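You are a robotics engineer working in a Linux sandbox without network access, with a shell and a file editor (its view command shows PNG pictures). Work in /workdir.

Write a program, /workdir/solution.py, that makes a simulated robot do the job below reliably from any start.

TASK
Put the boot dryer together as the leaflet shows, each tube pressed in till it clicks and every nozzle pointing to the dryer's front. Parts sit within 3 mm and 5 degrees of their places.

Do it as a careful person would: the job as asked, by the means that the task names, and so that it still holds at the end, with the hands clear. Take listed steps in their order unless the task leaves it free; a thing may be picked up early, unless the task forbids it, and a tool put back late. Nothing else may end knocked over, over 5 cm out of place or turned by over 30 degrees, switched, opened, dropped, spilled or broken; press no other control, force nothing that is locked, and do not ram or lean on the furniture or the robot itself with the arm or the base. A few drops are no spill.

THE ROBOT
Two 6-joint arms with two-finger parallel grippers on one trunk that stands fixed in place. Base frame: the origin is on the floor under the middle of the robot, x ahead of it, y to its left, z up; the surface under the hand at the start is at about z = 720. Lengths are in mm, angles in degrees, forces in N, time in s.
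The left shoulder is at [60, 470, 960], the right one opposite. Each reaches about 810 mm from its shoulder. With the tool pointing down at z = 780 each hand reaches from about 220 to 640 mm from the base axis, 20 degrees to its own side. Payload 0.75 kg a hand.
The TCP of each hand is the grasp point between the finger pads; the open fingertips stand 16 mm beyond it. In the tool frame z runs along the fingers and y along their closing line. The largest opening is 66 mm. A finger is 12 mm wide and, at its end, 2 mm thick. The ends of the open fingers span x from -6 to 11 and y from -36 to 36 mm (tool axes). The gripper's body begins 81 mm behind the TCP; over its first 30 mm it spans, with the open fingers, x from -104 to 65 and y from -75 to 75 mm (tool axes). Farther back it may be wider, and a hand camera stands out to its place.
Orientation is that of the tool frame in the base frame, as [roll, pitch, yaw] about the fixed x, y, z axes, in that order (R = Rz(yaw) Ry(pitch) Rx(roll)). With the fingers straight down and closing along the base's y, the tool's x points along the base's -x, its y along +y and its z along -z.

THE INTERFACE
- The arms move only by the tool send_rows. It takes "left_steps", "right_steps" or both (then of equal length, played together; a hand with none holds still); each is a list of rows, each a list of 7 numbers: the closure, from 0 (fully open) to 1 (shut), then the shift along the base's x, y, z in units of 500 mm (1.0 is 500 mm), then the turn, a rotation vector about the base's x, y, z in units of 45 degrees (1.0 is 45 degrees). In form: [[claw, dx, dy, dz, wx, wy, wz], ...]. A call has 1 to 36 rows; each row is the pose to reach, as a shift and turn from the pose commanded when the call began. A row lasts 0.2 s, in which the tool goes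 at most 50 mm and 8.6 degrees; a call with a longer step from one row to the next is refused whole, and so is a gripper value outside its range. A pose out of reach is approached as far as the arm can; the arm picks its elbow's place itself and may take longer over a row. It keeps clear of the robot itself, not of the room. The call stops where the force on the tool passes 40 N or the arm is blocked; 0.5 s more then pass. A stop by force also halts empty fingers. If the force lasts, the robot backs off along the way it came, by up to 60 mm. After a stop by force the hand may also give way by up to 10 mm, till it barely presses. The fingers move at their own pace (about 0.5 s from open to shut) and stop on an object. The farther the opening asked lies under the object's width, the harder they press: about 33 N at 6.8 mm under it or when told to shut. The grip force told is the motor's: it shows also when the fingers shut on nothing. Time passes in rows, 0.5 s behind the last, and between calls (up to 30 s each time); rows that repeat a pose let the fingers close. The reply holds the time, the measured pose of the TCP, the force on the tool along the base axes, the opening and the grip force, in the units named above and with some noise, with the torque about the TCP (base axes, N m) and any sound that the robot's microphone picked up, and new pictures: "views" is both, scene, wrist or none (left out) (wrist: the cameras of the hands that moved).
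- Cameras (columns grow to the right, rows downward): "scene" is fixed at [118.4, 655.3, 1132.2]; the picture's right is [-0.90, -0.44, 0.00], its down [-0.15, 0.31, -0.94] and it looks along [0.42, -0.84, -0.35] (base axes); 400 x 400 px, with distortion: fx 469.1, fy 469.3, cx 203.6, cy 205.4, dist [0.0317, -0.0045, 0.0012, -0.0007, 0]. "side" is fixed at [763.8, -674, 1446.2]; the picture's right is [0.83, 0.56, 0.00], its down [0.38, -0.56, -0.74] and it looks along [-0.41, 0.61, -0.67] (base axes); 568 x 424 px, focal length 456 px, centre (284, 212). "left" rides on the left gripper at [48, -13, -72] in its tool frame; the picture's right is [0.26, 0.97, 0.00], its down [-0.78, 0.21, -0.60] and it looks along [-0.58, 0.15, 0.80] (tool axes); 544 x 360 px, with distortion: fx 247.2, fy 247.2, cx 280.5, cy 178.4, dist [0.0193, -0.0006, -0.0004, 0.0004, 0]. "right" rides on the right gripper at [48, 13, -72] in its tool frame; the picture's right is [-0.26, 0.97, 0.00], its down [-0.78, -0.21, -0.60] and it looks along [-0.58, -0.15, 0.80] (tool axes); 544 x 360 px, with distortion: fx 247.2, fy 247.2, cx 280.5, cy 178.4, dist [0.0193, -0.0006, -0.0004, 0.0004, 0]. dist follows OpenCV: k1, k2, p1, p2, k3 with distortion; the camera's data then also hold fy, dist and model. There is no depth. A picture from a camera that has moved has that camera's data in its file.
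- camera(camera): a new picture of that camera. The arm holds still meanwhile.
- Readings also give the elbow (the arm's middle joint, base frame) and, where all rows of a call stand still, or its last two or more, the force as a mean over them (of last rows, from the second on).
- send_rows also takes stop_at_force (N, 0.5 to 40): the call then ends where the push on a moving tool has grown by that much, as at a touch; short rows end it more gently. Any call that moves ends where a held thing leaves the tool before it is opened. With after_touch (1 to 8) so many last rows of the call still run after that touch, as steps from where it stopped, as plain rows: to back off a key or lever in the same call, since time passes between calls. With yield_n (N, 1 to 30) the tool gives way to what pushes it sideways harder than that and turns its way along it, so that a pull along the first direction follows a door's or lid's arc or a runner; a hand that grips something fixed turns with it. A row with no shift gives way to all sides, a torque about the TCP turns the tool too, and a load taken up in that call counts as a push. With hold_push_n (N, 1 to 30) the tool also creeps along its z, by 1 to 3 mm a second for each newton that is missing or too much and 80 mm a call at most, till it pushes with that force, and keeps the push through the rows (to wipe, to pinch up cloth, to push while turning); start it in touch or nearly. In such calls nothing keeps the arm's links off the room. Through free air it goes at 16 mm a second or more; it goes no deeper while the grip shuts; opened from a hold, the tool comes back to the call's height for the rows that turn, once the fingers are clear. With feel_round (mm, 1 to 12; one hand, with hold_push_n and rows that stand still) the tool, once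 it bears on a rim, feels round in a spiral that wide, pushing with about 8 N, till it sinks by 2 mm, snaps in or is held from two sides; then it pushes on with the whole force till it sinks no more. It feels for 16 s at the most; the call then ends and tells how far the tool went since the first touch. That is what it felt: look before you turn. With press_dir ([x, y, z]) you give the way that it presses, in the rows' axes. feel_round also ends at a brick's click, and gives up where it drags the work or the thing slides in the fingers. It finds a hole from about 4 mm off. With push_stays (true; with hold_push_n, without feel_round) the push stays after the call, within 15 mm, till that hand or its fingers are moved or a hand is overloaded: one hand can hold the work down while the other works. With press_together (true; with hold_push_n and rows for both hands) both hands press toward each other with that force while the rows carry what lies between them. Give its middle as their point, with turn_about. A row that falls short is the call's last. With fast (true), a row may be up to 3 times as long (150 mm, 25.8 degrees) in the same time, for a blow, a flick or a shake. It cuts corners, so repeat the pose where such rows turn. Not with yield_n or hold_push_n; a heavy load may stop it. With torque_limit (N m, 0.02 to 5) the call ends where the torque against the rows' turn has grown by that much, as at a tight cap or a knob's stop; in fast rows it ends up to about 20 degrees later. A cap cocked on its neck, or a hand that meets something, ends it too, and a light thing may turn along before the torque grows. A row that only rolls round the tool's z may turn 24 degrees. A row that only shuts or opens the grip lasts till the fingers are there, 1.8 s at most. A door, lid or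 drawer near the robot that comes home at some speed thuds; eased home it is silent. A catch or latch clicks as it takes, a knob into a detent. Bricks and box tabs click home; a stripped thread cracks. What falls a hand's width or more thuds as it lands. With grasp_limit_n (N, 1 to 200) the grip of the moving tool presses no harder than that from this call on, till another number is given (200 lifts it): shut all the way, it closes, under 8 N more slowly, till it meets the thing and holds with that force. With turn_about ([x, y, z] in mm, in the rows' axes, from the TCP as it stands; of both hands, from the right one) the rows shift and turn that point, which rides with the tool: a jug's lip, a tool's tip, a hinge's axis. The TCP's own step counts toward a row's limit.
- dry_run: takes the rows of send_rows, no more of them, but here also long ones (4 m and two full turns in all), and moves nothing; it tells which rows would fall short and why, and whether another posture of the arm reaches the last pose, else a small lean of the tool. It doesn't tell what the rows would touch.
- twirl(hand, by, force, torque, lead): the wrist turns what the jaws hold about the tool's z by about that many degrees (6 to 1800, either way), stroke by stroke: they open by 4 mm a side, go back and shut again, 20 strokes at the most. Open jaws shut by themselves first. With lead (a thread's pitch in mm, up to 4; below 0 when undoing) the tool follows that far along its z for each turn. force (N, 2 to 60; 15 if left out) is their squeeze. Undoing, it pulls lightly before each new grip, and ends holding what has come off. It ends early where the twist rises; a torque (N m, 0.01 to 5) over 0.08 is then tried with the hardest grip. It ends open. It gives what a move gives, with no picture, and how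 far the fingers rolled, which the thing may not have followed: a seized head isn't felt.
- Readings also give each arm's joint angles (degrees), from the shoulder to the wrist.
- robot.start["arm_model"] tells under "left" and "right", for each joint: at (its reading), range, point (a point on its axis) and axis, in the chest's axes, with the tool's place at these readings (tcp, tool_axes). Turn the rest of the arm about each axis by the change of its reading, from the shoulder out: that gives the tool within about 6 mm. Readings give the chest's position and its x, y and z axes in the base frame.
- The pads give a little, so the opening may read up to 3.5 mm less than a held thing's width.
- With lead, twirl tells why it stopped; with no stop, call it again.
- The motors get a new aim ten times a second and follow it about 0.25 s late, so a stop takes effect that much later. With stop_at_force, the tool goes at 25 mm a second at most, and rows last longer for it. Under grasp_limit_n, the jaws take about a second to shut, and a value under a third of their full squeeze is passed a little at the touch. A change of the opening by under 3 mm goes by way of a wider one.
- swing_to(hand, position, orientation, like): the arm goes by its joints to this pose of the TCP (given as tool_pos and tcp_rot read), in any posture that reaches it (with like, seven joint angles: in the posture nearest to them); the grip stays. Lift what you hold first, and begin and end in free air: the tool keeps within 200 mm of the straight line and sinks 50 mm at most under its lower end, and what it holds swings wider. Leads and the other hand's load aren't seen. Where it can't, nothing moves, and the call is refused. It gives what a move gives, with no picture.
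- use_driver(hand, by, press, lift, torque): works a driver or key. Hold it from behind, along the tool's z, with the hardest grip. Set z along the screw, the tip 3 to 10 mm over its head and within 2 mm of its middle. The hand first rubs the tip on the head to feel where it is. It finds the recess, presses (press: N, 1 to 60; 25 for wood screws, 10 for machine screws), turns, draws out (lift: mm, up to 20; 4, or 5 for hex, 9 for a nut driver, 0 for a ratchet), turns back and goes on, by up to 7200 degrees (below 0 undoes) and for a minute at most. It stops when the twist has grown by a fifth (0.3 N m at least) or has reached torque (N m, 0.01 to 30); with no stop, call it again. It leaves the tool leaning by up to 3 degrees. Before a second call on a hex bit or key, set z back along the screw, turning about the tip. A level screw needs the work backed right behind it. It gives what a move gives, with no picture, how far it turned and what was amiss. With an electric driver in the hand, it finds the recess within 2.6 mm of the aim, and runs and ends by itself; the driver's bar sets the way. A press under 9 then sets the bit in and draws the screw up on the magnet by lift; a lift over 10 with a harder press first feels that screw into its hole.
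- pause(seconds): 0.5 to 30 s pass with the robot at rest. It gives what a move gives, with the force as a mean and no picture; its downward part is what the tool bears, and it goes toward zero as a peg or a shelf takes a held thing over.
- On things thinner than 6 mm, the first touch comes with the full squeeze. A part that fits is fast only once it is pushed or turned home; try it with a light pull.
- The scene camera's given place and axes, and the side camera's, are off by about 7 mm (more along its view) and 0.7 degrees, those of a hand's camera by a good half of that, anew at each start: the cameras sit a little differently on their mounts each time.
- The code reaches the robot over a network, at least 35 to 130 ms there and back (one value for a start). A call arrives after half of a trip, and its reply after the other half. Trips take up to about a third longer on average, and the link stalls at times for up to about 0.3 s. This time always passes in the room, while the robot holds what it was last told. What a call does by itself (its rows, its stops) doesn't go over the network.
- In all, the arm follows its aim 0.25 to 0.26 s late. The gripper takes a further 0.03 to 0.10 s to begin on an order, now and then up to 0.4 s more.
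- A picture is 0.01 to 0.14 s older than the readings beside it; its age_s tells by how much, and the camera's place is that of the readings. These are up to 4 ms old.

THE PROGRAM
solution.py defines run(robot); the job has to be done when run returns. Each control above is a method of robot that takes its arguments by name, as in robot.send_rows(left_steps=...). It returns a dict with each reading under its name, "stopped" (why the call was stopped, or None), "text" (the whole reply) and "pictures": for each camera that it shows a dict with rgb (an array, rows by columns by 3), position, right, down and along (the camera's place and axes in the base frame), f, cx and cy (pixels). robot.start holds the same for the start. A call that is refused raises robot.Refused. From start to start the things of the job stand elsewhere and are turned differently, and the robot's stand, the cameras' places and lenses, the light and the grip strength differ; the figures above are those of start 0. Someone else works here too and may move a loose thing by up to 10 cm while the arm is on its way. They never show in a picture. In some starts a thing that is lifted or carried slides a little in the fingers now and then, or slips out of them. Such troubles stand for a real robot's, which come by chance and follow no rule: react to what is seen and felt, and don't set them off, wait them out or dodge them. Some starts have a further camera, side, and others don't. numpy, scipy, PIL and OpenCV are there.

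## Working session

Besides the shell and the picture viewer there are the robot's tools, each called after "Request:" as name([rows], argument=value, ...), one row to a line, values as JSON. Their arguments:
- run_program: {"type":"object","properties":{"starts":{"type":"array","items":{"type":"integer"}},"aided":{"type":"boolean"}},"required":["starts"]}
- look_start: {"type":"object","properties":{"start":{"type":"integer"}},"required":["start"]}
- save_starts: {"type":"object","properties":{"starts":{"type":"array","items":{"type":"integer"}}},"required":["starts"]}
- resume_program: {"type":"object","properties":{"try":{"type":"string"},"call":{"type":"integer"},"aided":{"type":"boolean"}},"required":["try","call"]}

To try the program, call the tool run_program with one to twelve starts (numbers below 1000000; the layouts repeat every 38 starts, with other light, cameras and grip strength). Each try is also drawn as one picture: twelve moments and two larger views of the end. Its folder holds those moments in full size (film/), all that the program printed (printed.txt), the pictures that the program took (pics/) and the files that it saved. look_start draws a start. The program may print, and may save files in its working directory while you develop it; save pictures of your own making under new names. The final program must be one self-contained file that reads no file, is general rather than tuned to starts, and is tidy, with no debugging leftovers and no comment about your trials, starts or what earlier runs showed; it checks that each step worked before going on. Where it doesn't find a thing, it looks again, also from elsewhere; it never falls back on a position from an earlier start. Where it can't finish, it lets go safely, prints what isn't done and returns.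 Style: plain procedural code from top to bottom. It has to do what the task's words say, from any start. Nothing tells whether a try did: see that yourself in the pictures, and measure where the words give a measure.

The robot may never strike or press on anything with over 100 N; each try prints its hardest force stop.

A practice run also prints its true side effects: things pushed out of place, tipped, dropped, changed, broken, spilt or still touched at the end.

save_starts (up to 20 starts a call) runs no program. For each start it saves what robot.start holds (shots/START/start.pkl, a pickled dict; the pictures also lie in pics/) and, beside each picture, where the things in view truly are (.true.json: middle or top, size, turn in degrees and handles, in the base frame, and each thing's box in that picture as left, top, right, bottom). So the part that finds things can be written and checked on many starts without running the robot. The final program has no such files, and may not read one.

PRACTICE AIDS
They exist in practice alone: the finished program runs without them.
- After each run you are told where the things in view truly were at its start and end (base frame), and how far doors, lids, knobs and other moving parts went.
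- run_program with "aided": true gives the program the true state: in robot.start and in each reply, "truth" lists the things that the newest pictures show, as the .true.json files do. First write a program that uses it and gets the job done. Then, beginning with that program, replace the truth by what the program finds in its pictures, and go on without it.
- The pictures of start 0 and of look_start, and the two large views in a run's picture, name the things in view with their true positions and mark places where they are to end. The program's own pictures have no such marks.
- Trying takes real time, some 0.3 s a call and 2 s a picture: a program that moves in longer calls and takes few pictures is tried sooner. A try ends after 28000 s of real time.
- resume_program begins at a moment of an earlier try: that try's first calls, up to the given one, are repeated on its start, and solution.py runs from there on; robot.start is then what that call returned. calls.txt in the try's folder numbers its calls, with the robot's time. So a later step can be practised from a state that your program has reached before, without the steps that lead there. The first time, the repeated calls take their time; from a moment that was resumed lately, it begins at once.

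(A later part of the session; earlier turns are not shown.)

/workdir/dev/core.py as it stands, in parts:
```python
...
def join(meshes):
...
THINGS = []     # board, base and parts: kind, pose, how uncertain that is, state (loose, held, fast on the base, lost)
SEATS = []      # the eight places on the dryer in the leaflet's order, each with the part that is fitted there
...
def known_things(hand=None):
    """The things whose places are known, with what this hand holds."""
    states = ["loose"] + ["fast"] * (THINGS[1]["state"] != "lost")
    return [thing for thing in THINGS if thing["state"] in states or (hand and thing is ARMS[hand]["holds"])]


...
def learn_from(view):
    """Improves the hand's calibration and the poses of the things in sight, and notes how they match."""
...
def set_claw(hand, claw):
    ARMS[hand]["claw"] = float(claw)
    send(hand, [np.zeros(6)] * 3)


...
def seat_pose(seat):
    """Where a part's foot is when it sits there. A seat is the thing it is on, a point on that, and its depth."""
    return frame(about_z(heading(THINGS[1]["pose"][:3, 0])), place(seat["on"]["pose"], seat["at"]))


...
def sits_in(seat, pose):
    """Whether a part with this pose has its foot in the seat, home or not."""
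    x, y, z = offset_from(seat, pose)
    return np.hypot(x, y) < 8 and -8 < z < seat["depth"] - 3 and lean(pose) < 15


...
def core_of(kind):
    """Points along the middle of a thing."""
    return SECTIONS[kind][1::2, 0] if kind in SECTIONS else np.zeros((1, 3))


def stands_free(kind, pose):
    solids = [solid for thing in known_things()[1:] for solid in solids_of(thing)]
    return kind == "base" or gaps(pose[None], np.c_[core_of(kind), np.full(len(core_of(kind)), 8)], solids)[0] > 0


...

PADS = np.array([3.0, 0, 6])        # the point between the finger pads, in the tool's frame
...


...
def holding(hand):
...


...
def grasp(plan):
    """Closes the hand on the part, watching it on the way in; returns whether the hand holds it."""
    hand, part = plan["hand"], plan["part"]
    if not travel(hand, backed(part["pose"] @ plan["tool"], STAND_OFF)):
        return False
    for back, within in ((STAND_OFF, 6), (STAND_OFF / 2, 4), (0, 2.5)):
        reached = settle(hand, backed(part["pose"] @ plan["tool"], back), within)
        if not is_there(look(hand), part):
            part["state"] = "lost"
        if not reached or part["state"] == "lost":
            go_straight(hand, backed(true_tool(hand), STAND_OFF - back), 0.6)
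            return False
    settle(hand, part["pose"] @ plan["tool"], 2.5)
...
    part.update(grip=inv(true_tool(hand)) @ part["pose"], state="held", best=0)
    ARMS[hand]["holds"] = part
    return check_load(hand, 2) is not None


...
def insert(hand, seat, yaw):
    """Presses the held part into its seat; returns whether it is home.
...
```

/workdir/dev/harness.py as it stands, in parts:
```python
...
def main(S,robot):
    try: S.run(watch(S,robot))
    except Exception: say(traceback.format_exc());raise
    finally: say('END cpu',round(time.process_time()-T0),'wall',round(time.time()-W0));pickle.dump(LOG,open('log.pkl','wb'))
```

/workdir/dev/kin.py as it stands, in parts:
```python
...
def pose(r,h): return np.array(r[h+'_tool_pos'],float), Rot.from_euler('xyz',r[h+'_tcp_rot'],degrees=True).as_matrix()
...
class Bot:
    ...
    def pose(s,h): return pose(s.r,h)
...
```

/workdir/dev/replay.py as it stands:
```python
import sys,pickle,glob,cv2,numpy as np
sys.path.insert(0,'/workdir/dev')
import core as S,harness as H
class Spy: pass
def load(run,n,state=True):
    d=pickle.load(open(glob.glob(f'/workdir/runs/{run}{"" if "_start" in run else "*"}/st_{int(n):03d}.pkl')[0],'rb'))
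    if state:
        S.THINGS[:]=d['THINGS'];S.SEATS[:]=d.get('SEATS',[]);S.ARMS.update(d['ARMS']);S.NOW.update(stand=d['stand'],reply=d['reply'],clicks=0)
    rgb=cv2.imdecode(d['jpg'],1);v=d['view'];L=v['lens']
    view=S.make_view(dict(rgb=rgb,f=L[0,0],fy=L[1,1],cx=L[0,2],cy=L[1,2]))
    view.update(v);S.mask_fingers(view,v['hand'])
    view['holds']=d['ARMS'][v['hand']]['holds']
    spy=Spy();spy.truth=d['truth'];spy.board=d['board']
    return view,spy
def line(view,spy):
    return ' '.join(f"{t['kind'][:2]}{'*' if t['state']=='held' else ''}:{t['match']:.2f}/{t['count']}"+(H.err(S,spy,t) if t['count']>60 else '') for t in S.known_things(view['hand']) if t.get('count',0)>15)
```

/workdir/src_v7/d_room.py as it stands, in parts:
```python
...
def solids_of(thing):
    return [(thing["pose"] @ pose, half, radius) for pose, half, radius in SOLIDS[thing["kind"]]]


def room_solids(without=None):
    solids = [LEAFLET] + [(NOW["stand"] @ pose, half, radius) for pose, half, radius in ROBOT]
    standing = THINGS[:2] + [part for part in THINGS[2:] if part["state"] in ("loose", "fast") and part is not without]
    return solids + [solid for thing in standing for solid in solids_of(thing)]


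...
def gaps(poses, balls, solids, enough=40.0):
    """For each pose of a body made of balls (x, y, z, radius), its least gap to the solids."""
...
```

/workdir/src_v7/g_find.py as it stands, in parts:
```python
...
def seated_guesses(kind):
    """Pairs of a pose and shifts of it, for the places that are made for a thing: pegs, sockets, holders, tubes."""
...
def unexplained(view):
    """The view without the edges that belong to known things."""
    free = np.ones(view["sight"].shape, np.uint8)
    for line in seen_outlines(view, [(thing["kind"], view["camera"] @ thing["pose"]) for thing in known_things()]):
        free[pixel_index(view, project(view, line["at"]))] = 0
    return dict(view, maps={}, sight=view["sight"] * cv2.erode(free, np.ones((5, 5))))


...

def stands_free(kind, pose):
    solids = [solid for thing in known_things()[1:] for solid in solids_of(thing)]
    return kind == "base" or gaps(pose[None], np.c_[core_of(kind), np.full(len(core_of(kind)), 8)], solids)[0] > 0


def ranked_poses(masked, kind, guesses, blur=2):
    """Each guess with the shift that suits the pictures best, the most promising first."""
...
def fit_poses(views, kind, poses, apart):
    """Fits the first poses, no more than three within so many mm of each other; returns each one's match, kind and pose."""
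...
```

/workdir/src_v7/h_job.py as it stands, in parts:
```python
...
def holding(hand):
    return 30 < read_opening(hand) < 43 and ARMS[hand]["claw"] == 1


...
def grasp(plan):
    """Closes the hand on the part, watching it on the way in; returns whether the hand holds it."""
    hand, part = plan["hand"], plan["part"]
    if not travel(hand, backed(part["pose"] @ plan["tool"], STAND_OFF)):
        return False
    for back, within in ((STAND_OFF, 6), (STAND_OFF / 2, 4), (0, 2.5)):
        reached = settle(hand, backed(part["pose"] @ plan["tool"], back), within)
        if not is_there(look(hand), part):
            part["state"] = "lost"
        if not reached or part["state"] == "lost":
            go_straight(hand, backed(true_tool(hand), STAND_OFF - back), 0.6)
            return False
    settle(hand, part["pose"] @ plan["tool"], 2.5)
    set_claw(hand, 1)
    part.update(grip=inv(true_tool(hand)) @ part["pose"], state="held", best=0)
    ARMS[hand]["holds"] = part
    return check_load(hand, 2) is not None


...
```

Request:
resume_program(try="022_start132", call=103, aided=true)

```text
start 132: the program ran to its end; ended at 227 s after 4 calls; force stops 0; side effects: dryer nozzle long2 is still touched; picture: runs/030_start132/film.png
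truly, at the start (base frame, mm): orange nozzle middle [561.0, -155.0, 781.0], turned -55.0 degrees; orange nozzle middle [452.0, -265.0, 781.0], turned -30.0 degrees; teal nozzle middle [570.0, -244.0, 774.0], turned -140.0 degrees; teal nozzle middle [453.0, -142.0, 774.0], turned -115.0 degrees; long dryer tube middle [575.0, 390.0, 809.0], turned -90.0 degrees; long dryer tube middle [460.0, 285.0, 809.0], turned -90.0 degrees; short dryer tube middle [575.0, 285.0, 777.0], turned -90.0 degrees; short dryer tube middle [460.0, 390.0, 777.0], turned -90.0 degrees; boot dryer base middle [520.0, 70.0, 769.0], turned -90.0 degrees; boot dryer work board middle [490.0, 70.0, 735.0], turned -90.0 degrees; leaflet middle [798.0, 40.0, 853.0], turned -82.0 degrees
truly, at the end (base frame, mm): orange nozzle middle [453.0, -267.0, 822.0], turned -31.0 degrees; teal nozzle middle [570.0, -244.0, 774.0], turned -140.0 degrees; teal nozzle middle [453.0, -142.0, 774.0], turned -115.0 degrees; long dryer tube middle [562.0, -5.0, 869.0], turned -90.0 degrees; long dryer tube middle [562.0, 145.0, 869.0], turned 124.0 degrees; short dryer tube middle [575.0, 285.0, 777.0], turned -90.0 degrees; short dryer tube middle [460.0, 390.0, 777.0], turned -90.0 degrees; yellow duster middle [635.0, -498.0, 740.0]; boot dryer work board middle [490.0, 70.0, 735.0], turned -90.0 degrees; boot dryer base middle [520.0, 70.0, 769.0], turned -90.0 degrees; leaflet middle [798.0, 40.0, 853.0], turned -82.0 degrees; blue duster middle [821.0, -505.0, 740.0]
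```

```bash
cd /workdir; cat dev/slip.txt
```

```text
0 1.0 35.1 28.7 34.6 None [([447.0, -274.0, 801.0], 35)]
1 0.58 35.4 27.8 35.4 None [([453.0, -265.0, 822.0], 1)]
2 1.0 35.1 27.8 35.1 None [([452.0, -266.0, 821.0], 1)]
3 0.58 35.4 27.8 35.4 None [([453.0, -267.0, 822.0], 0)]
```

```bash
cd /workdir; cp -r src src_v7; cmp dev/core.py dev/final_v7.py && echo same; python3 - <<'E'
def rep(f,a,b):
    s=open('src/'+f).read(); assert s.count(a)==1,(f,a,s.count(a)); open('src/'+f,'w').write(s.replace(a,b))
rep('h_job.py','''# the point between the finger pads, in the tool's frame
''','''# the point between the finger pads, in the tool's frame
SQUEEZE = 0.58                      # a closure 9 mm under the parts' width: the full force, and no more travel than that needs
''')
rep('h_job.py','''ARMS[hand]["claw"] == 1''','''ARMS[hand]["claw"] == SQUEEZE''')
rep('h_job.py','''set_claw(hand, 1)''','''set_claw(hand, SQUEEZE)''')
E
sh dev/build.sh; grep -n 'claw' dev/core.py
cat > solution.py <<'E'
import sys;sys.path.insert(0,'/workdir/dev')
import core,harness
class Fresh:
    def __init__(s,robot):
        s.r=robot;s.Refused=robot.Refused
        shots={c:robot.camera(camera=c) for c in ('left','right','scene','side')}
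        s.start=dict(robot.start,pictures={c:r['pictures'][c] for c,r in shots.items()},truth=shots['side'].get('truth'))
    def __getattr__(s,n): return getattr(s.r,n)
def run(robot): harness.main(core,Fresh(robot))
E
```

```text
same
327:    ARMS[hand] = dict(error=np.zeros(18), doubt=ARM_DOUBT, looks=0, slack=np.zeros(6), claw=0.0, holds=None,
765:    rows = [[ARMS[hand]["claw"], *(row[:3] / 500).tolist(), *(row[3:] / 45).tolist()] for row in rows]
769:def set_claw(hand, claw):
770:    ARMS[hand]["claw"] = float(claw)
1347:    return 30 < read_opening(hand) < 43 and ARMS[hand]["claw"] == SQUEEZE
1443:    set_claw(hand, SQUEEZE)
1468:    set_claw(hand, 0)
```

Request:
resume_program(try="022_start132", call=109, aided=true)

```text
start 132: the program ran to its end; ended at 1576 s after 218 calls; force stops 2, the hardest at 40 N; side effects: none; picture: runs/031_start132/film.png
truly, at the start (base frame, mm): orange nozzle middle [561.0, -155.0, 781.0], turned -55.0 degrees; orange nozzle middle [452.0, -265.0, 781.0], turned -30.0 degrees; teal nozzle middle [570.0, -244.0, 774.0], turned -140.0 degrees; teal nozzle middle [453.0, -142.0, 774.0], turned -115.0 degrees; long dryer tube middle [575.0, 390.0, 809.0], turned -90.0 degrees; long dryer tube middle [460.0, 285.0, 809.0], turned -90.0 degrees; short dryer tube middle [575.0, 285.0, 777.0], turned -90.0 degrees; short dryer tube middle [460.0, 390.0, 777.0], turned -90.0 degrees; boot dryer base middle [520.0, 70.0, 769.0], turned -90.0 degrees; boot dryer work board middle [490.0, 70.0, 735.0], turned -90.0 degrees; leaflet middle [798.0, 40.0, 853.0], turned -82.0 degrees
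truly, at the end (base frame, mm): orange nozzle middle [561.0, -155.0, 781.0], turned -55.0 degrees; orange nozzle middle [423.0, -302.0, 758.0], turned -52.0 degrees; teal nozzle middle [570.0, -244.0, 774.0], turned -140.0 degrees; teal nozzle middle [453.0, -142.0, 774.0], turned -115.0 degrees; long dryer tube middle [564.0, -16.0, 869.0], turned -97.0 degrees; long dryer tube middle [674.0, 62.0, 738.0], turned -173.0 degrees; short dryer tube middle [575.0, 285.0, 777.0], turned -90.0 degrees; short dryer tube middle [460.0, 390.0, 777.0], turned -90.0 degrees
Not done: the right long tube is not in its place.
Not done: the left long tube is not in its place.
Not done: the left orange nozzle is not in its place.
Not done: the right orange nozzle is not in its place.
Not done: the right short tube is not in its place.
Not done: the left short tube is not in its place.
Not done: the left teal nozzle is not in its place.
Not done: the right teal nozzle is not in its place.
```

```bash
cd /workdir; grep -v -E '^ +#[0-9]+ (mv|look)' runs/031_start132/dbg.txt | cut -c1-220 | head -70; grep -n 'stopped in' runs/031_start132/dbg.txt | cut -c1-300
```

```text
 < board_in view = [[516.7 52.8 740.2]y-0t1 0.50]  
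> survey 4 cpu 7
> look_over [0.0 270.0 30.0] -75 330 cpu 7
> look_over [0.0 270.0 30.0] -15 330 cpu 12
> look_over [0.0 -270.0 30.0] 75 330 cpu 13
> look_over [0.0 -270.0 30.0] 15 330 cpu 18
  finds orange 144 cpu 23 0.52[55.3 -214.9 1.0]y35t0 0.52[55.3 -214.7 0.8]y35t0 0.22[56.9 -212.5 0.9]y61t3 0.21[-63.4 -320.8 2.5]y32t2 0.19[-61.9 -215.3 2.5]y28t4
  finds teal 144 cpu 25 0.66[-60.9 -215.6 2.7]y-25t1 0.65[-61.0 -215.5 3.0]y-25t1 0.61[54.8 -319.5 1.3]y-50t0 0.61[55.0 -319.4 1.2]y-51t1 0.58[-60.0 -214.5 3.2]y-31t3
  finds long 6 cpu 27 0.24[53.5 213.0 -1.8]y-0t1 0.17[-60.6 318.2 -0.7]y1t1 0.11[-53.6 213.8 0.1]y0t3 0.08[58.4 320.4 -0.4]y-0t1
  finds short 6 cpu 27 0.65[-60.4 318.6 -1.4]y0t0 0.62[54.6 212.8 -2.5]y-0t1 0.11[-54.1 214.2 0.0]y-0t1 0.08[57.3 320.9 -1.8]y0t3
  finds orange 864 cpu 41 0.36[-52.7 -314.8 12.5]y52t67 0.25[-117.2 -360.2 -0.9]y-147t3 0.24[-110.3 -430.2 19.8]y-180t86 0.23[-76.9 -328.3 15.3]y59t64 0.22[-76.3 -348.9 2.6]y38t1
  finds long 1564 cpu 74 0.37[68.9 122.7 77.8]y-99t90 0.36[163.9 167.5 7.3]y54t90 0.31[-86.0 119.6 81.3]y163t93 0.25[60.9 -403.2 4.2]y-28t92 0.17[-77.9 -416.7 4.3]y62t91
> look_over [-11.6 117.0 30.0] -78.57 270 cpu 74
> look_over [-11.6 117.0 30.0] 11.43 270 cpu 80
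> find_propped long [68.9 122.7 77.8]y-99t90 cpu 83
  finds long 750 cpu 110 0.31[68.8 110.4 74.2]y-88t91 0.29[71.0 109.1 70.8]y90t89 0.27[72.9 111.5 75.3]y96t94 0.26[71.1 111.7 74.9]y-88t90 0.26[71.0 112.7 71.1]y-86t90
> look_over [-120.0 130.0 30.0] -40 330 cpu 110
  finds orange 144 cpu 114 0.22[-64.3 -322.4 0.7]y20t3 0.21[-63.5 -321.2 3.3]y34t1 0.19[-62.8 -323.0 5.3]y52t4
  finds long 6 cpu 115 0.12[-55.5 214.1 -0.0]y-0t1 0.09[56.9 320.7 0.2]y-0t1
  finds orange 768 cpu 126 0.42[-53.7 -314.4 13.9]y48t66 0.33[-80.8 -341.8 0.9]y41t5 0.29[-71.2 -325.1 19.2]y135t93 0.23[-57.0 -311.8 13.0]y65t65
  finds long 1564 cpu 158 0.32[70.3 111.6 75.3]y147t87 0.32[163.8 166.8 6.7]y-52t89 0.20[52.0 306.7 13.9]y-7t90 0.18[39.5 312.9 15.6]y1t83 0.16[51.3 307.8 13.7]y126t90
> look_over [-93.8 -353.3 30.0] -19.37 270 cpu 158
> look_over [-93.8 -353.3 30.0] 70.63 270 cpu 161
> find_propped orange [-53.7 -314.4 13.9]y48t66 cpu 163
  finds orange 750 cpu 191 0.66[-69.1 -329.6 38.1]y134t93 0.66[-69.1 -329.6 38.0]y134t93 0.66[-69.1 -329.5 37.6]y134t93 0.66[-69.2 -329.7 38.3]y134t93 0.66[-68.8 -329.6 37.1]y134t93
> look_over [-120.0 -130.0 30.0] 40 330 cpu 191
  finds long 6 cpu 193 0.14[-58.9 217.3 0.2]y0t0 0.10[56.9 321.9 0.7]y-0t2
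  finds long 1564 cpu 230 0.40[-252.0 -76.4 10.9]y99t84 0.33[-252.1 98.6 12.0]y-7t90 0.32[163.3 178.2 6.3]y94t92 0.23[70.6 -117.0 73.1]y134t89 0.22[142.5 -5.1 7.8]y-99t86
> look_over [-251.0 3.7 30.0] -108.09 270 cpu 230
> look_over [-251.0 3.7 30.0] -18.09 270 cpu 232
> find_propped long [-252.0 -76.4 10.9]y99t84 cpu 235
  finds long 750 cpu 270 0.29[-247.9 -88.9 74.3]y7t108 0.27[-247.0 -91.8 79.6]y-12t110 0.25[-247.1 92.1 67.4]y-175t106 0.25[-249.6 60.6 23.8]y175t72 0.24[-251.0 -59.2 26.0]y28t70
> look_over [0.0 0.0 30.0] 0 330 cpu 270
  finds long 6 cpu 272 0.13[58.0 319.2 0.7]y-0t2 0.10[-57.5 216.3 0.4]y0t1
  finds long 1564 cpu 307 0.28[177.7 -64.1 -7.5]y2t0 0.27[167.1 164.3 4.6]y-92t85 0.25[-70.8 20.2 75.2]y62t92 0.22[45.2 305.7 18.8]y-153t90 0.21[-72.3 -129.4 79.0]y-19t91
> look_over [177.5 -63.4 30.0] -8.76 270 cpu 307
> look_over [177.5 -63.4 30.0] 81.24 270 cpu 311
> find_propped long [177.7 -64.1 -7.5]y2t0 cpu 313
  finds long 750 cpu 347 0.24[221.2 -150.1 25.3]y-173t81 0.24[221.3 -150.1 25.9]y-45t81 0.24[222.4 -149.4 23.6]y144t79 0.24[222.4 -149.4 23.8]y-149t78 0.23[223.7 -147.8 22.9]y58t80
> look_over [-130.0 330.0 30.0] -40 330 cpu 347
  finds long 6 cpu 354 0.12[58.4 321.2 -0.0]y-0t2 0.11[-55.9 216.1 -0.8]y0t2
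  finds long 1610 cpu 394 0.28[167.7 164.7 4.0]y-94t85 0.22[47.6 311.5 15.3]y-109t90 0.22[142.7 -77.1 8.4]y-122t91 0.21[57.1 319.1 7.8]y180t95 0.19[58.2 323.0 6.5]y-163t92
> look_over [173.0 84.5 30.0] -72.54 270 cpu 394
> look_over [173.0 84.5 30.0] 17.46 270 cpu 399
> find_propped long [167.7 164.7 4.0]y-94t85 cpu 401
  finds long 750 cpu 435 0.29[132.1 69.6 -1.8]y96t52 0.29[132.2 63.9 -1.7]y100t54 0.28[131.2 62.7 -1.6]y89t55 0.23[165.8 -0.2 70.4]y154t107 0.23[153.5 73.2 130.7]y-123t148
> look_over [-130.0 -330.0 30.0] 40 330 cpu 435
  finds long 6 cpu 440 0.13[57.7 321.2 0.3]y0t3 0.11[-55.6 215.9 -0.8]y0t2
  finds long 1656 cpu 478 0.30[182.1 75.1 -9.5]y-0t3 0.26[67.0 44.9 57.1]y-6t1 0.25[196.6 69.6 4.8]y-151t89 0.25[190.1 -39.3 3.6]y57t89 0.24[145.6 -76.8 6.1]y-42t90
> look_over [178.4 74.4 30.0] -73.05 270 cpu 478
> look_over [178.4 74.4 30.0] 16.95 270 cpu 484
> find_propped long [182.1 75.1 -9.5]y-0t3 cpu 486
  finds long 750 cpu 520 0.29[134.9 66.0 -5.2]y-86t30 0.28[245.4 95.8 102.6]y66t133 0.26[184.8 75.6 -9.7]y-126t17 0.24[178.2 -9.6 54.1]y169t99 0.24[154.2 74.1 164.8]y-56t172
> look_over [90.0 130.0 30.0] -20 330 cpu 520
 !! FAILED travel left [-26.8 172.5 243.2]y160t165
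  finds long 6 cpu 522 0.13[57.7 321.2 0.3]y0t3 0.11[-55.6 215.9 -0.8]y0t2
  finds long 1656 cpu 560 0.30[182.1 75.1 -9.5]y-0t3 0.26[67.0 44.9 57.1]y-6t1 0.25[196.6 69.6 4.8]y-151t89 0.25[190.1 -39.3 3.6]y57t89 0.24[145.6 -76.8 6.1]y-42t90
> look_over [66.1 44.3 30.0] -80.14 270 cpu 560
> look_over [66.1 44.3 30.0] 9.86 270 cpu 562
> find_propped long [67.0 44.9 57.1]y-6t1 cpu 564
  finds long 750 cpu 601 0.26[71.3 57.5 77.3]y80t15 0.25[71.3 57.5 77.3]y81t15 0.23[88.4 60.7 62.9]y-100t18 0.21[109.9 89.1 196.1]y-123t144 0.21[35.1 46.4 65.7]y54t37
> look_over [90.0 -130.0 30.0] 20 330 cpu 601
  finds long 6 cpu 607 0.13[57.7 321.2 0.3]y0t3 0.11[-55.6 215.9 -0.8]y0t2
  finds long 1656 cpu 640 0.30[181.6 75.3 -9.4]y-0t2 0.28[70.2 -44.4 57.4]y-1t1 0.27[193.2 72.7 6.3]y85t94 0.27[157.9 1.6 -12.2]y-0t1 0.25[200.8 70.2 3.3]y82t91
> look_over [68.3 -43.6 30.0] -2.25 270 cpu 640
> look_over [68.3 -43.6 30.0] 87.75 270 cpu 642
> find_propped long [70.2 -44.4 57.4]y-1t1 cpu 643
  finds long 750 cpu 680 0.57[40.8 -75.3 232.1]y-103t180 0.56[40.8 -75.4 232.1]y-93t180 0.24[66.3 -73.7 231.1]y-89t169 0.21[66.5 -77.3 232.3]y-86t168 0.19[71.7 -101.3 151.3]y116t137
> look_over [0.0 430.0 30.0] 0 330 cpu 680
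  finds long 6 cpu 690 0.13[57.8 321.7 0.3]y-0t3 0.11[-56.4 216.1 0.1]y-0t2
143:    #85 mv l 780.5 11 [573.5 126.2 906.4] F [-0.3 0.9 -0.7] w 66.3 q [ 42  44  57 -29  61  65]  !! ['stops so far: 1, the hardest at 40 N', 'stopped in row 4 (left hand): the force on the tool passed its limit at 40 N (the readings are from after the stop); the commanded pose is now the measured
189:    #113 mv l 983.9 4 [610.0 138.3 960.5] F [12.2 -7.4 5.9] w 64.4 q [ 34  37  62 -16  46  30]  !! ['stops so far: 2, the hardest at 40 N', 'stopped in row 4 (left hand): the force on the tool passed its limit at 40 N (the readings are from after the stop); the commanded pose is now the measured
```

```bash
cd /workdir; head -40 runs/031_start132/dbg.txt | cut -c1-260
```

```text
 < board_in view = [[516.7 52.8 740.2]y-0t1 0.50]  
> survey 4 cpu 7
> look_over [0.0 270.0 30.0] -75 330 cpu 7
    #1 mv r 254.5 16 [280.0 -467.1 1128.0] F [5.5 0.9 4.7] w 66.3 q [  0 -35 109   0  90   1]  
    #2 mv l 258.3 16 [505.5 389.1 995.4] F [-12.0 2.0 -2.4] w 66.3 q [ 10  20  75   0  86 -70]  
    #3 mv l 259.3 2 [508.3 386.0 997.8] F [-1.8 0.0 -5.0] w 66.3 q [ 11  20  75   0  86 -70]  
   #4 look l  [-0.7 -16.9 -1.3 -1.0 1.5 -3.6] bo:0.55/248 ba:0.56/343(0,-0,0 y-0.0)
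   #4 look l  [-0.6 0.4 -1.7 -0.2 0.1 0.2] bo:0.58/237 ba:0.56/343(-0,0,-0 y0.0)
> look_over [0.0 270.0 30.0] -15 330 cpu 12
    #5 mv l 264.9 13 [462.3 358.1 1004.0] F [13.7 -4.4 1.7] w 66.3 q [17 12 86 -4 83  0]  
    #6 mv l 265.9 2 [460.0 361.2 1001.6] F [11.7 -4.7 1.5] w 66.3 q [16 10 88 -2 80  0]  
   #7 look l  [1.5 -2.7 -0.8 -0.2 -0.1 -0.2] bo:0.84/70 ba:0.71/85(-0,-0,-0 y0.0)
   #7 look l  [0.1 0.2 -0.1 -0.1 -0.0 -0.0] bo:0.84/70 ba:0.71/86(-0,-0,-0 y0.0)
> look_over [0.0 -270.0 30.0] 75 330 cpu 13
    #8 mv l 273.3 13 [278.3 467.3 1131.3] F [6.0 -1.2 5.6] w 66.3 q [  1 -35 109   0  90   0]  
    #9 mv r 276.9 15 [491.6 -278.5 990.8] F [-8.7 -3.3 -1.2] w 66.3 q [ 24  24  70   0  88 -46]  
    #10 mv r 277.9 2 [492.6 -278.5 998.6] F [1.4 0.3 -5.0] w 66.3 q [ 24  24  69   0  88 -46]  
   #11 look r  [-4.7 -16.0 -1.8 -0.6 -1.4 -3.9] bo:0.69/387 ba:0.47/200(-0,0,0 y0.0)
   #11 look r  [-0.1 0.1 -0.1 -0.0 -0.0 -0.0] bo:0.69/387 ba:0.47/200(-0,0,0 y0.1)
> look_over [0.0 -270.0 30.0] 15 330 cpu 18
    #12 mv r 283.3 12 [456.2 -213.8 1007.5] F [-10.8 -7.3 -3.2] w 66.3 q [33 24 66 -1 92 19]  
    #13 mv r 284.3 2 [454.7 -213.0 998.4] F [14.0 8.6 3.0] w 66.3 q [33 24 68  1 89 20]  
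   #14 look r  [-1.0 -1.2 0.4 -0.3 -0.1 -0.1] bo:0.64/365 ba:0.83/48
   #14 look r  [-0.1 0.1 0.1 -0.0 -0.0 -0.0] bo:0.65/365 ba:0.83/48
  finds orange 144 cpu 23 0.52[55.3 -214.9 1.0]y35t0 0.52[55.3 -214.7 0.8]y35t0 0.22[56.9 -212.5 0.9]y61t3 0.21[-63.4 -320.8 2.5]y32t2 0.19[-61.9 -215.3 2.5]y28t4
  finds teal 144 cpu 25 0.66[-60.9 -215.6 2.7]y-25t1 0.65[-61.0 -215.5 3.0]y-25t1 0.61[54.8 -319.5 1.3]y-50t0 0.61[55.0 -319.4 1.2]y-51t1 0.58[-60.0 -214.5 3.2]y-31t3
  finds long 6 cpu 27 0.24[53.5 213.0 -1.8]y-0t1 0.17[-60.6 318.2 -0.7]y1t1 0.11[-53.6 213.8 0.1]y0t3 0.08[58.4 320.4 -0.4]y-0t1
  finds short 6 cpu 27 0.65[-60.4 318.6 -1.4]y0t0 0.62[54.6 212.8 -2.5]y-0t1 0.11[-54.1 214.2 0.0]y-0t1 0.08[57.3 320.9 -1.8]y0t3
  finds orange 864 cpu 41 0.36[-52.7 -314.8 12.5]y52t67 0.25[-117.2 -360.2 -0.9]y-147t3 0.24[-110.3 -430.2 19.8]y-180t86 0.23[-76.9 -328.3 15.3]y59t64 0.22[-76.3 -348.9 2.6]y38t1
  finds long 1564 cpu 74 0.37[68.9 122.7 77.8]y-99t90 0.36[163.9 167.5 7.3]y54t90 0.31[-86.0 119.6 81.3]y163t93 0.25[60.9 -403.2 4.2]y-28t92 0.17[-77.9 -416.7 4.3]y62t91
> look_over [-11.6 117.0 30.0] -78.57 270 cpu 74
    #15 mv r 318.6 17 [278.6 -469.1 1133.0] F [4.2 0.8 4.6] w 66.3 q [  0 -35 109   1  90   0]  
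    #16 mv l 322.7 17 [501.7 232.5 991.4] F [-11.5 6.3 -2.5] w 66.3 q [ 29  25  68  -1  81 -48]  
   #17 look l  [2.1 1.7 0.8 0.1 -0.1 0.2] bo:0.59/195 ba:0.53/467(-0,0,0 y0.1) or:0.50/51 te:0.78/66(-0,0,0 y0.5) sh:0.91/91(-1,-1,-2) te:0.73/33
    #18 mv l 324.7 3 [502.8 229.9 950.2] F [2.0 0.0 5.3] w 66.3 q [ 29  30  68  -2  80 -48]  
   #19 look l  [0.1 -0.0 0.5 0.1 0.0 0.0] bo:0.58/191 ba:0.54/521(-0,0,-0 y0.1) or:0.42/53 te:0.78/70(-0,0,0 y0.5) sh:0.90/115(-1,-1,-2) te:0.68/33
> look_over [-11.6 117.0 30.0] 11.43 270 cpu 80
    #20 mv l 331.2 19 [463.5 178.8 998.7] F [-1.0 1.7 -1.9] w 66.3 q [37 24 68 -3 82 50]  
   #21 look l  [0.5 0.1 0.9 -0.1 -0.2 0.0] bo:0.52/81 ba:0.50/434(-0,-0,-0 y0.1) sh:0.74/89(-1,-1,-1) sh:0.78/81(-1,-1,-2)
    #22 mv l 332.9 3 [462.7 176.3 945.6] F [1.9 -1.3 3.9] w 66.3 q [37 29 70 -2 80 50]  
```

```bash
cd /workdir; sed -n 134,146p runs/031_start132/dbg.txt | cut -c1-200; python3 - <<'E'
import sys;sys.path.insert(0,'dev')
import replay as R,core as S,numpy as np
R.load('020_start84',14)
S.THINGS[1]['state']='loose'
for seat in S.SEATS:
    if seat['on']: print(seat['kind'],seat['at'],'stands_free in its own socket:',S.stands_free(seat['kind'],S.seat_pose(seat)))
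for k in S.SECTIONS: print(k,S.core_of(k)[:3,2].round(1))
E
```

```text
   #80 look l UNSURE [0.0 0.0 0.0 0.0 0.0 0.0] bo:0.52/41 ba:0.31/183(0,0,-0 y0.0)
> look_over [178.4 74.4 30.0] 16.95 270 cpu 484
    #81 mv l 747.6 18 [579.8 125.9 956.0] F [-2.5 6.9 -0.3] w 66.3 q [ 41  41  54 -28  63  64]  
   #82 look l  [0.0 0.1 0.1 0.0 0.0 0.0] bo:0.52/33 sh:0.87/70(-1,-0,-1)
    #83 mv l 749.1 3 [574.1 125.9 909.8] F [-2.3 8.6 5.3] w 66.3 q [ 42  44  57 -29  61  64]  
   #84 look l  [0.0 0.3 0.1 0.0 -0.0 0.1] bo:0.47/34 ba:0.16/101(0,0,-0 y0.0) sh:0.76/124(-1,-0,-1)
> find_propped long [182.1 75.1 -9.5]y-0t3 cpu 486
  finds long 750 cpu 520 0.29[134.9 66.0 -5.2]y-86t30 0.28[245.4 95.8 102.6]y66t133 0.26[184.8 75.6 -9.7]y-126t17 0.24[178.2 -9.6 54.1]y169t99 0.24[154.2 74.1 164.8]y-56t172
> look_over [90.0 130.0 30.0] -20 330 cpu 520
    #85 mv l 780.5 11 [573.5 126.2 906.4] F [-0.3 0.9 -0.7] w 66.3 q [ 42  44  57 -29  61  65]  !! ['stops so far: 1, the hardest at 40 N', 'stopped in row 4 (left hand): the force on the tool passed 
 !! FAILED travel left [-26.8 172.5 243.2]y160t165
  finds long 6 cpu 522 0.13[57.7 321.2 0.3]y0t3 0.11[-55.6 215.9 -0.8]y0t2
  finds long 1656 cpu 560 0.30[182.1 75.1 -9.5]y-0t3 0.26[67.0 44.9 57.1]y-6t1 0.25[196.6 69.6 4.8]y-151t89 0.25[190.1 -39.3 3.6]y57t89 0.24[145.6 -76.8 6.1]y-42t90
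long (42, -75, 57.900000000000006) stands_free in its own socket: False
long (42, 75, 57.900000000000006) stands_free in its own socket: False
short (-40, -45, 57.900000000000006) stands_free in its own socket: False
short (-40, 45, 57.900000000000006) stands_free in its own socket: False
long [17.0 42.5 67.9]
short [17.0 42.0 67.0]
orange [23.0 32.0 49.6]
teal [23.0 36.6 48.2]
```

```bash
cd /workdir; python3 - <<'E'
def rep(f,a,b):
    s=open('src/'+f).read(); assert s.count(a)==1,(f,a,s.count(a)); open('src/'+f,'w').write(s.replace(a,b))
rep('g_find.py','''def stands_free(kind, pose):
    solids = [solid for thing in known_things()[1:] for solid in solids_of(thing)]
    return kind == "base" or gaps(pose[None], np.c_[core_of(kind), np.full(len(core_of(kind)), 8)], solids)[0] > 0
''','''def stands_free(kind, pose):
    """Whether a thing with this pose keeps out of the known things, but for its foot, which may be in a seat."""
    core, solids = core_of(kind)[1:], [solid for thing in known_things()[1:] for solid in solids_of(thing)]
    return kind == "base" or gaps(pose[None], np.c_[core, np.full(len(core), 8)], solids)[0] > 0
''')
rep('d_room.py','''def room_solids(without=None):
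''','''def in_the_way(part):
    """Whether the hands have to keep clear of a part; one that was lost from sight in a seat may still be there."""
    if part["state"] == "lost":
        return any(seat["on"] and sits_in(seat, part["pose"]) for seat in SEATS)
    return part["state"] != "held"


def room_solids(without=None):
''')
rep('d_room.py','''[part for part in THINGS[2:] if part["state"] in ("loose", "fast") and part is not without]''','''[part for part in THINGS[2:] if in_the_way(part) and part is not without]''')
E
sh dev/build.sh
cat > tools/socket_test.py <<'E'
# how well the guesses in the (empty) sockets match the first four survey pictures
import sys,glob,re;sys.path.insert(0,'/workdir/dev')
import replay as R,core as S,numpy as np
for run in sorted(r for a in sys.argv[1:] for r in glob.glob(f'/workdir/runs/{a}*')):
    name=run.split('/')[-1];ns=sorted(int(f[-7:-4]) for f in glob.glob(run+'/st_*.pkl'))[:4];views=[]
    for n in ns:
        v,_=R.load(name,n);views.append(S.learn_from(v))
    masked=[S.unexplained(v) for v in views];out=[]
    for kind in S.SECTIONS:
        f=S.fit_poses(views,kind,S.ranked_poses(masked,kind,S.seated_guesses(kind)),40)
        out.append(f"{kind}: socket {max([m for m,k,p in f if p[2,3]>40],default=0):.2f} rest "+'/'.join(f'{m:.2f}' for m in sorted([m for m,k,p in f if p[2,3]<=40])[::-1][:4]))
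    print(name,' | '.join(out),flush=True)
E
(python3 tools/socket_test.py 018_ > v/s1.txt 2>&1 &) ; python3 tools/socket_test.py 020_; sleep 20; cat v/s1.txt
```

```text
020_start104 long: socket 0.22 rest 0.79/0.71/0.24/0.23 | short: socket 0.27 rest 0.79/0.68/0.30/0.28 | orange: socket 0.00 rest 0.68/0.66/0.57/0.57 | teal: socket 0.00 rest 0.69/0.68/0.64/0.64
020_start108 long: socket 0.20 rest 0.72/0.71/0.25/0.20 | short: socket 0.20 rest 0.71/0.65/0.32/0.31 | orange: socket 0.00 rest 0.63/0.63/0.56/0.54 | teal: socket 0.00 rest 0.63/0.62/0.60/0.58
020_start109 long: socket 0.17 rest 0.66/0.57/0.26/0.15 | short: socket 0.20 rest 0.63/0.56/0.25/0.24 | orange: socket 0.00 rest 0.71/0.71/0.71/0.58 | teal: socket 0.00 rest 0.66/0.66/0.62/0.60
020_start113 long: socket 0.18 rest 0.79/0.73/0.27/0.25 | short: socket 0.22 rest 0.75/0.70/0.33/0.30 | orange: socket 0.00 rest 0.72/0.72/0.72/0.61 | teal: socket 0.00 rest 0.68/0.68/0.65/0.64
020_start69 long: socket 0.21 rest 0.70/0.67/0.27/0.19 | short: socket 0.25 rest 0.63/0.63/0.29/0.27 | orange: socket 0.00 rest 0.72/0.72/0.71/0.62 | teal: socket 0.00 rest 0.70/0.65/0.64/0.61
020_start72 long: socket 0.17 rest 0.78/0.78/0.29/0.07 | short: socket 0.22 rest 0.71/0.34/0.29/0.13 | orange: socket 0.00 rest 0.66/0.65/0.65/0.53 | teal: socket 0.00 rest 0.65/0.64/0.54/0.54
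020_start77 long: socket 0.19 rest 0.77/0.27/0.21/0.11 | short: socket 0.24 rest 0.76/0.70/0.33/0.12 | orange: socket 0.00 rest 0.74/0.73/0.73/0.66 | teal: socket 0.00 rest 0.75/0.74/0.67/0.64
020_start84 long: socket 0.17 rest 0.78/0.74/0.29/0.20 | short: socket 0.25 rest 0.73/0.70/0.31/0.31 | orange: socket 0.00 rest 0.67/0.67/0.67/0.54 | teal: socket 0.00 rest 0.66/0.66/0.63/0.63
020_start86 long: socket 0.17 rest 0.69/0.65/0.29/0.22 | short: socket 0.19 rest 0.65/0.58/0.30/0.23 | orange: socket 0.00 rest 0.68/0.67/0.67/0.54 | teal: socket 0.00 rest 0.65/0.64/0.63/0.61
020_start88 long: socket 0.20 rest 0.79/0.69/0.26/0.22 | short: socket 0.17 rest 0.72/0.65/0.35/0.29 | orange: socket 0.00 rest 0.67/0.67/0.67/0.54 | teal: socket 0.00 rest 0.64/0.62/0.61/0.60
020_start92 long: socket 0.19 rest 0.78/0.77/0.32/0.22 | short: socket 0.20 rest 0.74/0.72/0.34/0.27 | orange: socket 0.00 rest 0.75/0.75/0.73/0.63 | teal: socket 0.00 rest 0.71/0.71/0.64/0.64
020_start99 long: socket 0.19 rest 0.75/0.68/0.29/0.20 | short: socket 0.18 rest 0.65/0.63/0.32/0.30 | orange: socket 0.00 rest 0.70/0.70/0.70/0.27 | teal: socket 0.00 rest 0.64/0.63/0.61/0.61
018_start38 long: socket 0.19 rest 0.72/0.27/0.22/0.14 | short: socket 0.22 rest 0.71/0.64/0.26/0.10 | orange: socket 0.00 rest 0.68/0.67/0.67/0.53 | teal: socket 0.00 rest 0.64/0.64/0.63/0.59
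018_start40 long: socket 0.20 rest 0.71/0.67/0.27/0.20 | short: socket 0.21 rest 0.71/0.65/0.30/0.25 | orange: socket 0.00 rest 0.75/0.75/0.75/0.64 | teal: socket 0.00 rest 0.70/0.69/0.63/0.63
018_start41 long: socket 0.19 rest 0.77/0.73/0.27/0.22 | short: socket 0.32 rest 0.75/0.69/0.32/0.26 | orange: socket 0.00 rest 0.72/0.71/0.71/0.59 | teal: socket 0.00 rest 0.73/0.70/0.62/0.62
018_start42 long: socket 0.18 rest 0.76/0.73/0.35/0.24 | short: socket 0.20 rest 0.70/0.64/0.34/0.30 | orange: socket 0.00 rest 0.72/0.71/0.71/0.64 | teal: socket 0.00 rest 0.73/0.72/0.65/0.63
018_start43 long: socket 0.21 rest 0.77/0.77/0.33/0.20 | short: socket 0.21 rest 0.77/0.72/0.34/0.31 | orange: socket 0.00 rest 0.73/0.73/0.72/0.66 | teal: socket 0.00 rest 0.74/0.73/0.64/0.63
018_start44 long: socket 0.14 rest 0.58/0.50/0.26/0.17 | short: socket 0.22 rest 0.52/0.49/0.22/0.21 | orange: socket 0.00 rest 0.73/0.71/0.66/0.57 | teal: socket 0.00 rest 0.65/0.65/0.62/0.61
018_start54 long: socket 0.19 rest 0.76/0.70/0.30/0.22 | short: socket 0.20 rest 0.67/0.60/0.33/0.26 | orange: socket 0.00 rest 0.76/0.75/0.75/0.63 | teal: socket 0.00 rest 0.73/0.73/0.66/0.66
018_start64 long: socket 0.21 rest 0.69/0.24/0.21/0.09 | short: socket 0.22 rest 0.76/0.59/0.25/0.08 | orange: socket 0.00 rest 0.74/0.74/0.74/0.65 | teal: socket 0.00 rest 0.74/0.74/0.68/0.67
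018_start65 long: socket 0.24 rest 0.67/0.25/0.23/0.08 | short: socket 0.19 rest 0.59/0.59/0.27/0.09 | orange: socket 0.00 rest 0.71/0.71/0.71/0.60 | teal: socket 0.00 rest 0.67/0.66/0.64/0.62
018_start68 long: socket 0.21 rest 0.63/0.24/0.22/0.10 | short: socket 0.25 rest 0.66/0.54/0.24/0.08 | orange: socket 0.00 rest 0.71/0.70/0.70/0.58 | teal: socket 0.00 rest 0.64/0.62/0.62/0.53
018_start69 long: socket 0.19 rest 0.63/0.62/0.26/0.16 | short: socket 0.22 rest 0.60/0.56/0.26/0.25 | orange: socket 0.00 rest 0.73/0.72/0.71/0.63 | teal: socket 0.00 rest 0.69/0.69/0.65/0.64
018_start72 long: socket 0.19 rest 0.79/0.68/0.26/0.09 | short: socket 0.20 rest 0.68/0.27/0.27/0.12 | orange: socket 0.00 rest 0.68/0.68/0.68/0.54 | teal: socket 0.00 rest 0.64/0.64/0.56/0.56
```

Request:
resume_program(try="022_start132", call=109, aided=true)

```text
start 132: the program ran to its end; ended at 1240 s after 559 calls; force stops 1, the hardest at 40 N; side effects: none; picture: runs/032_start132/film.png
truly, at the start (base frame, mm): orange nozzle middle [561.0, -155.0, 781.0], turned -55.0 degrees; orange nozzle middle [452.0, -265.0, 781.0], turned -30.0 degrees; teal nozzle middle [570.0, -244.0, 774.0], turned -140.0 degrees; teal nozzle middle [453.0, -142.0, 774.0], turned -115.0 degrees; long dryer tube middle [575.0, 390.0, 809.0], turned -90.0 degrees; long dryer tube middle [460.0, 285.0, 809.0], turned -90.0 degrees; short dryer tube middle [575.0, 285.0, 777.0], turned -90.0 degrees; short dryer tube middle [460.0, 390.0, 777.0], turned -90.0 degrees; boot dryer base middle [520.0, 70.0, 769.0], turned -90.0 degrees; boot dryer work board middle [490.0, 70.0, 735.0], turned -90.0 degrees; leaflet middle [798.0, 40.0, 853.0], turned -82.0 degrees
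truly, at the end (base frame, mm): orange nozzle middle [542.0, -8.0, 978.0], turned -92.0 degrees; orange nozzle middle [546.0, 141.0, 978.0], turned -90.0 degrees; teal nozzle middle [470.0, 23.0, 905.0], turned -91.0 degrees; teal nozzle middle [472.0, 114.0, 905.0], turned -92.0 degrees; long dryer tube middle [559.0, -9.0, 869.0], turned -91.0 degrees; long dryer tube middle [563.0, 141.0, 869.0], turned 123.0 degrees; short dryer tube middle [480.0, 113.0, 836.0], turned -22.0 degrees; short dryer tube middle [477.0, 23.0, 836.0], turned -4.0 degrees
```

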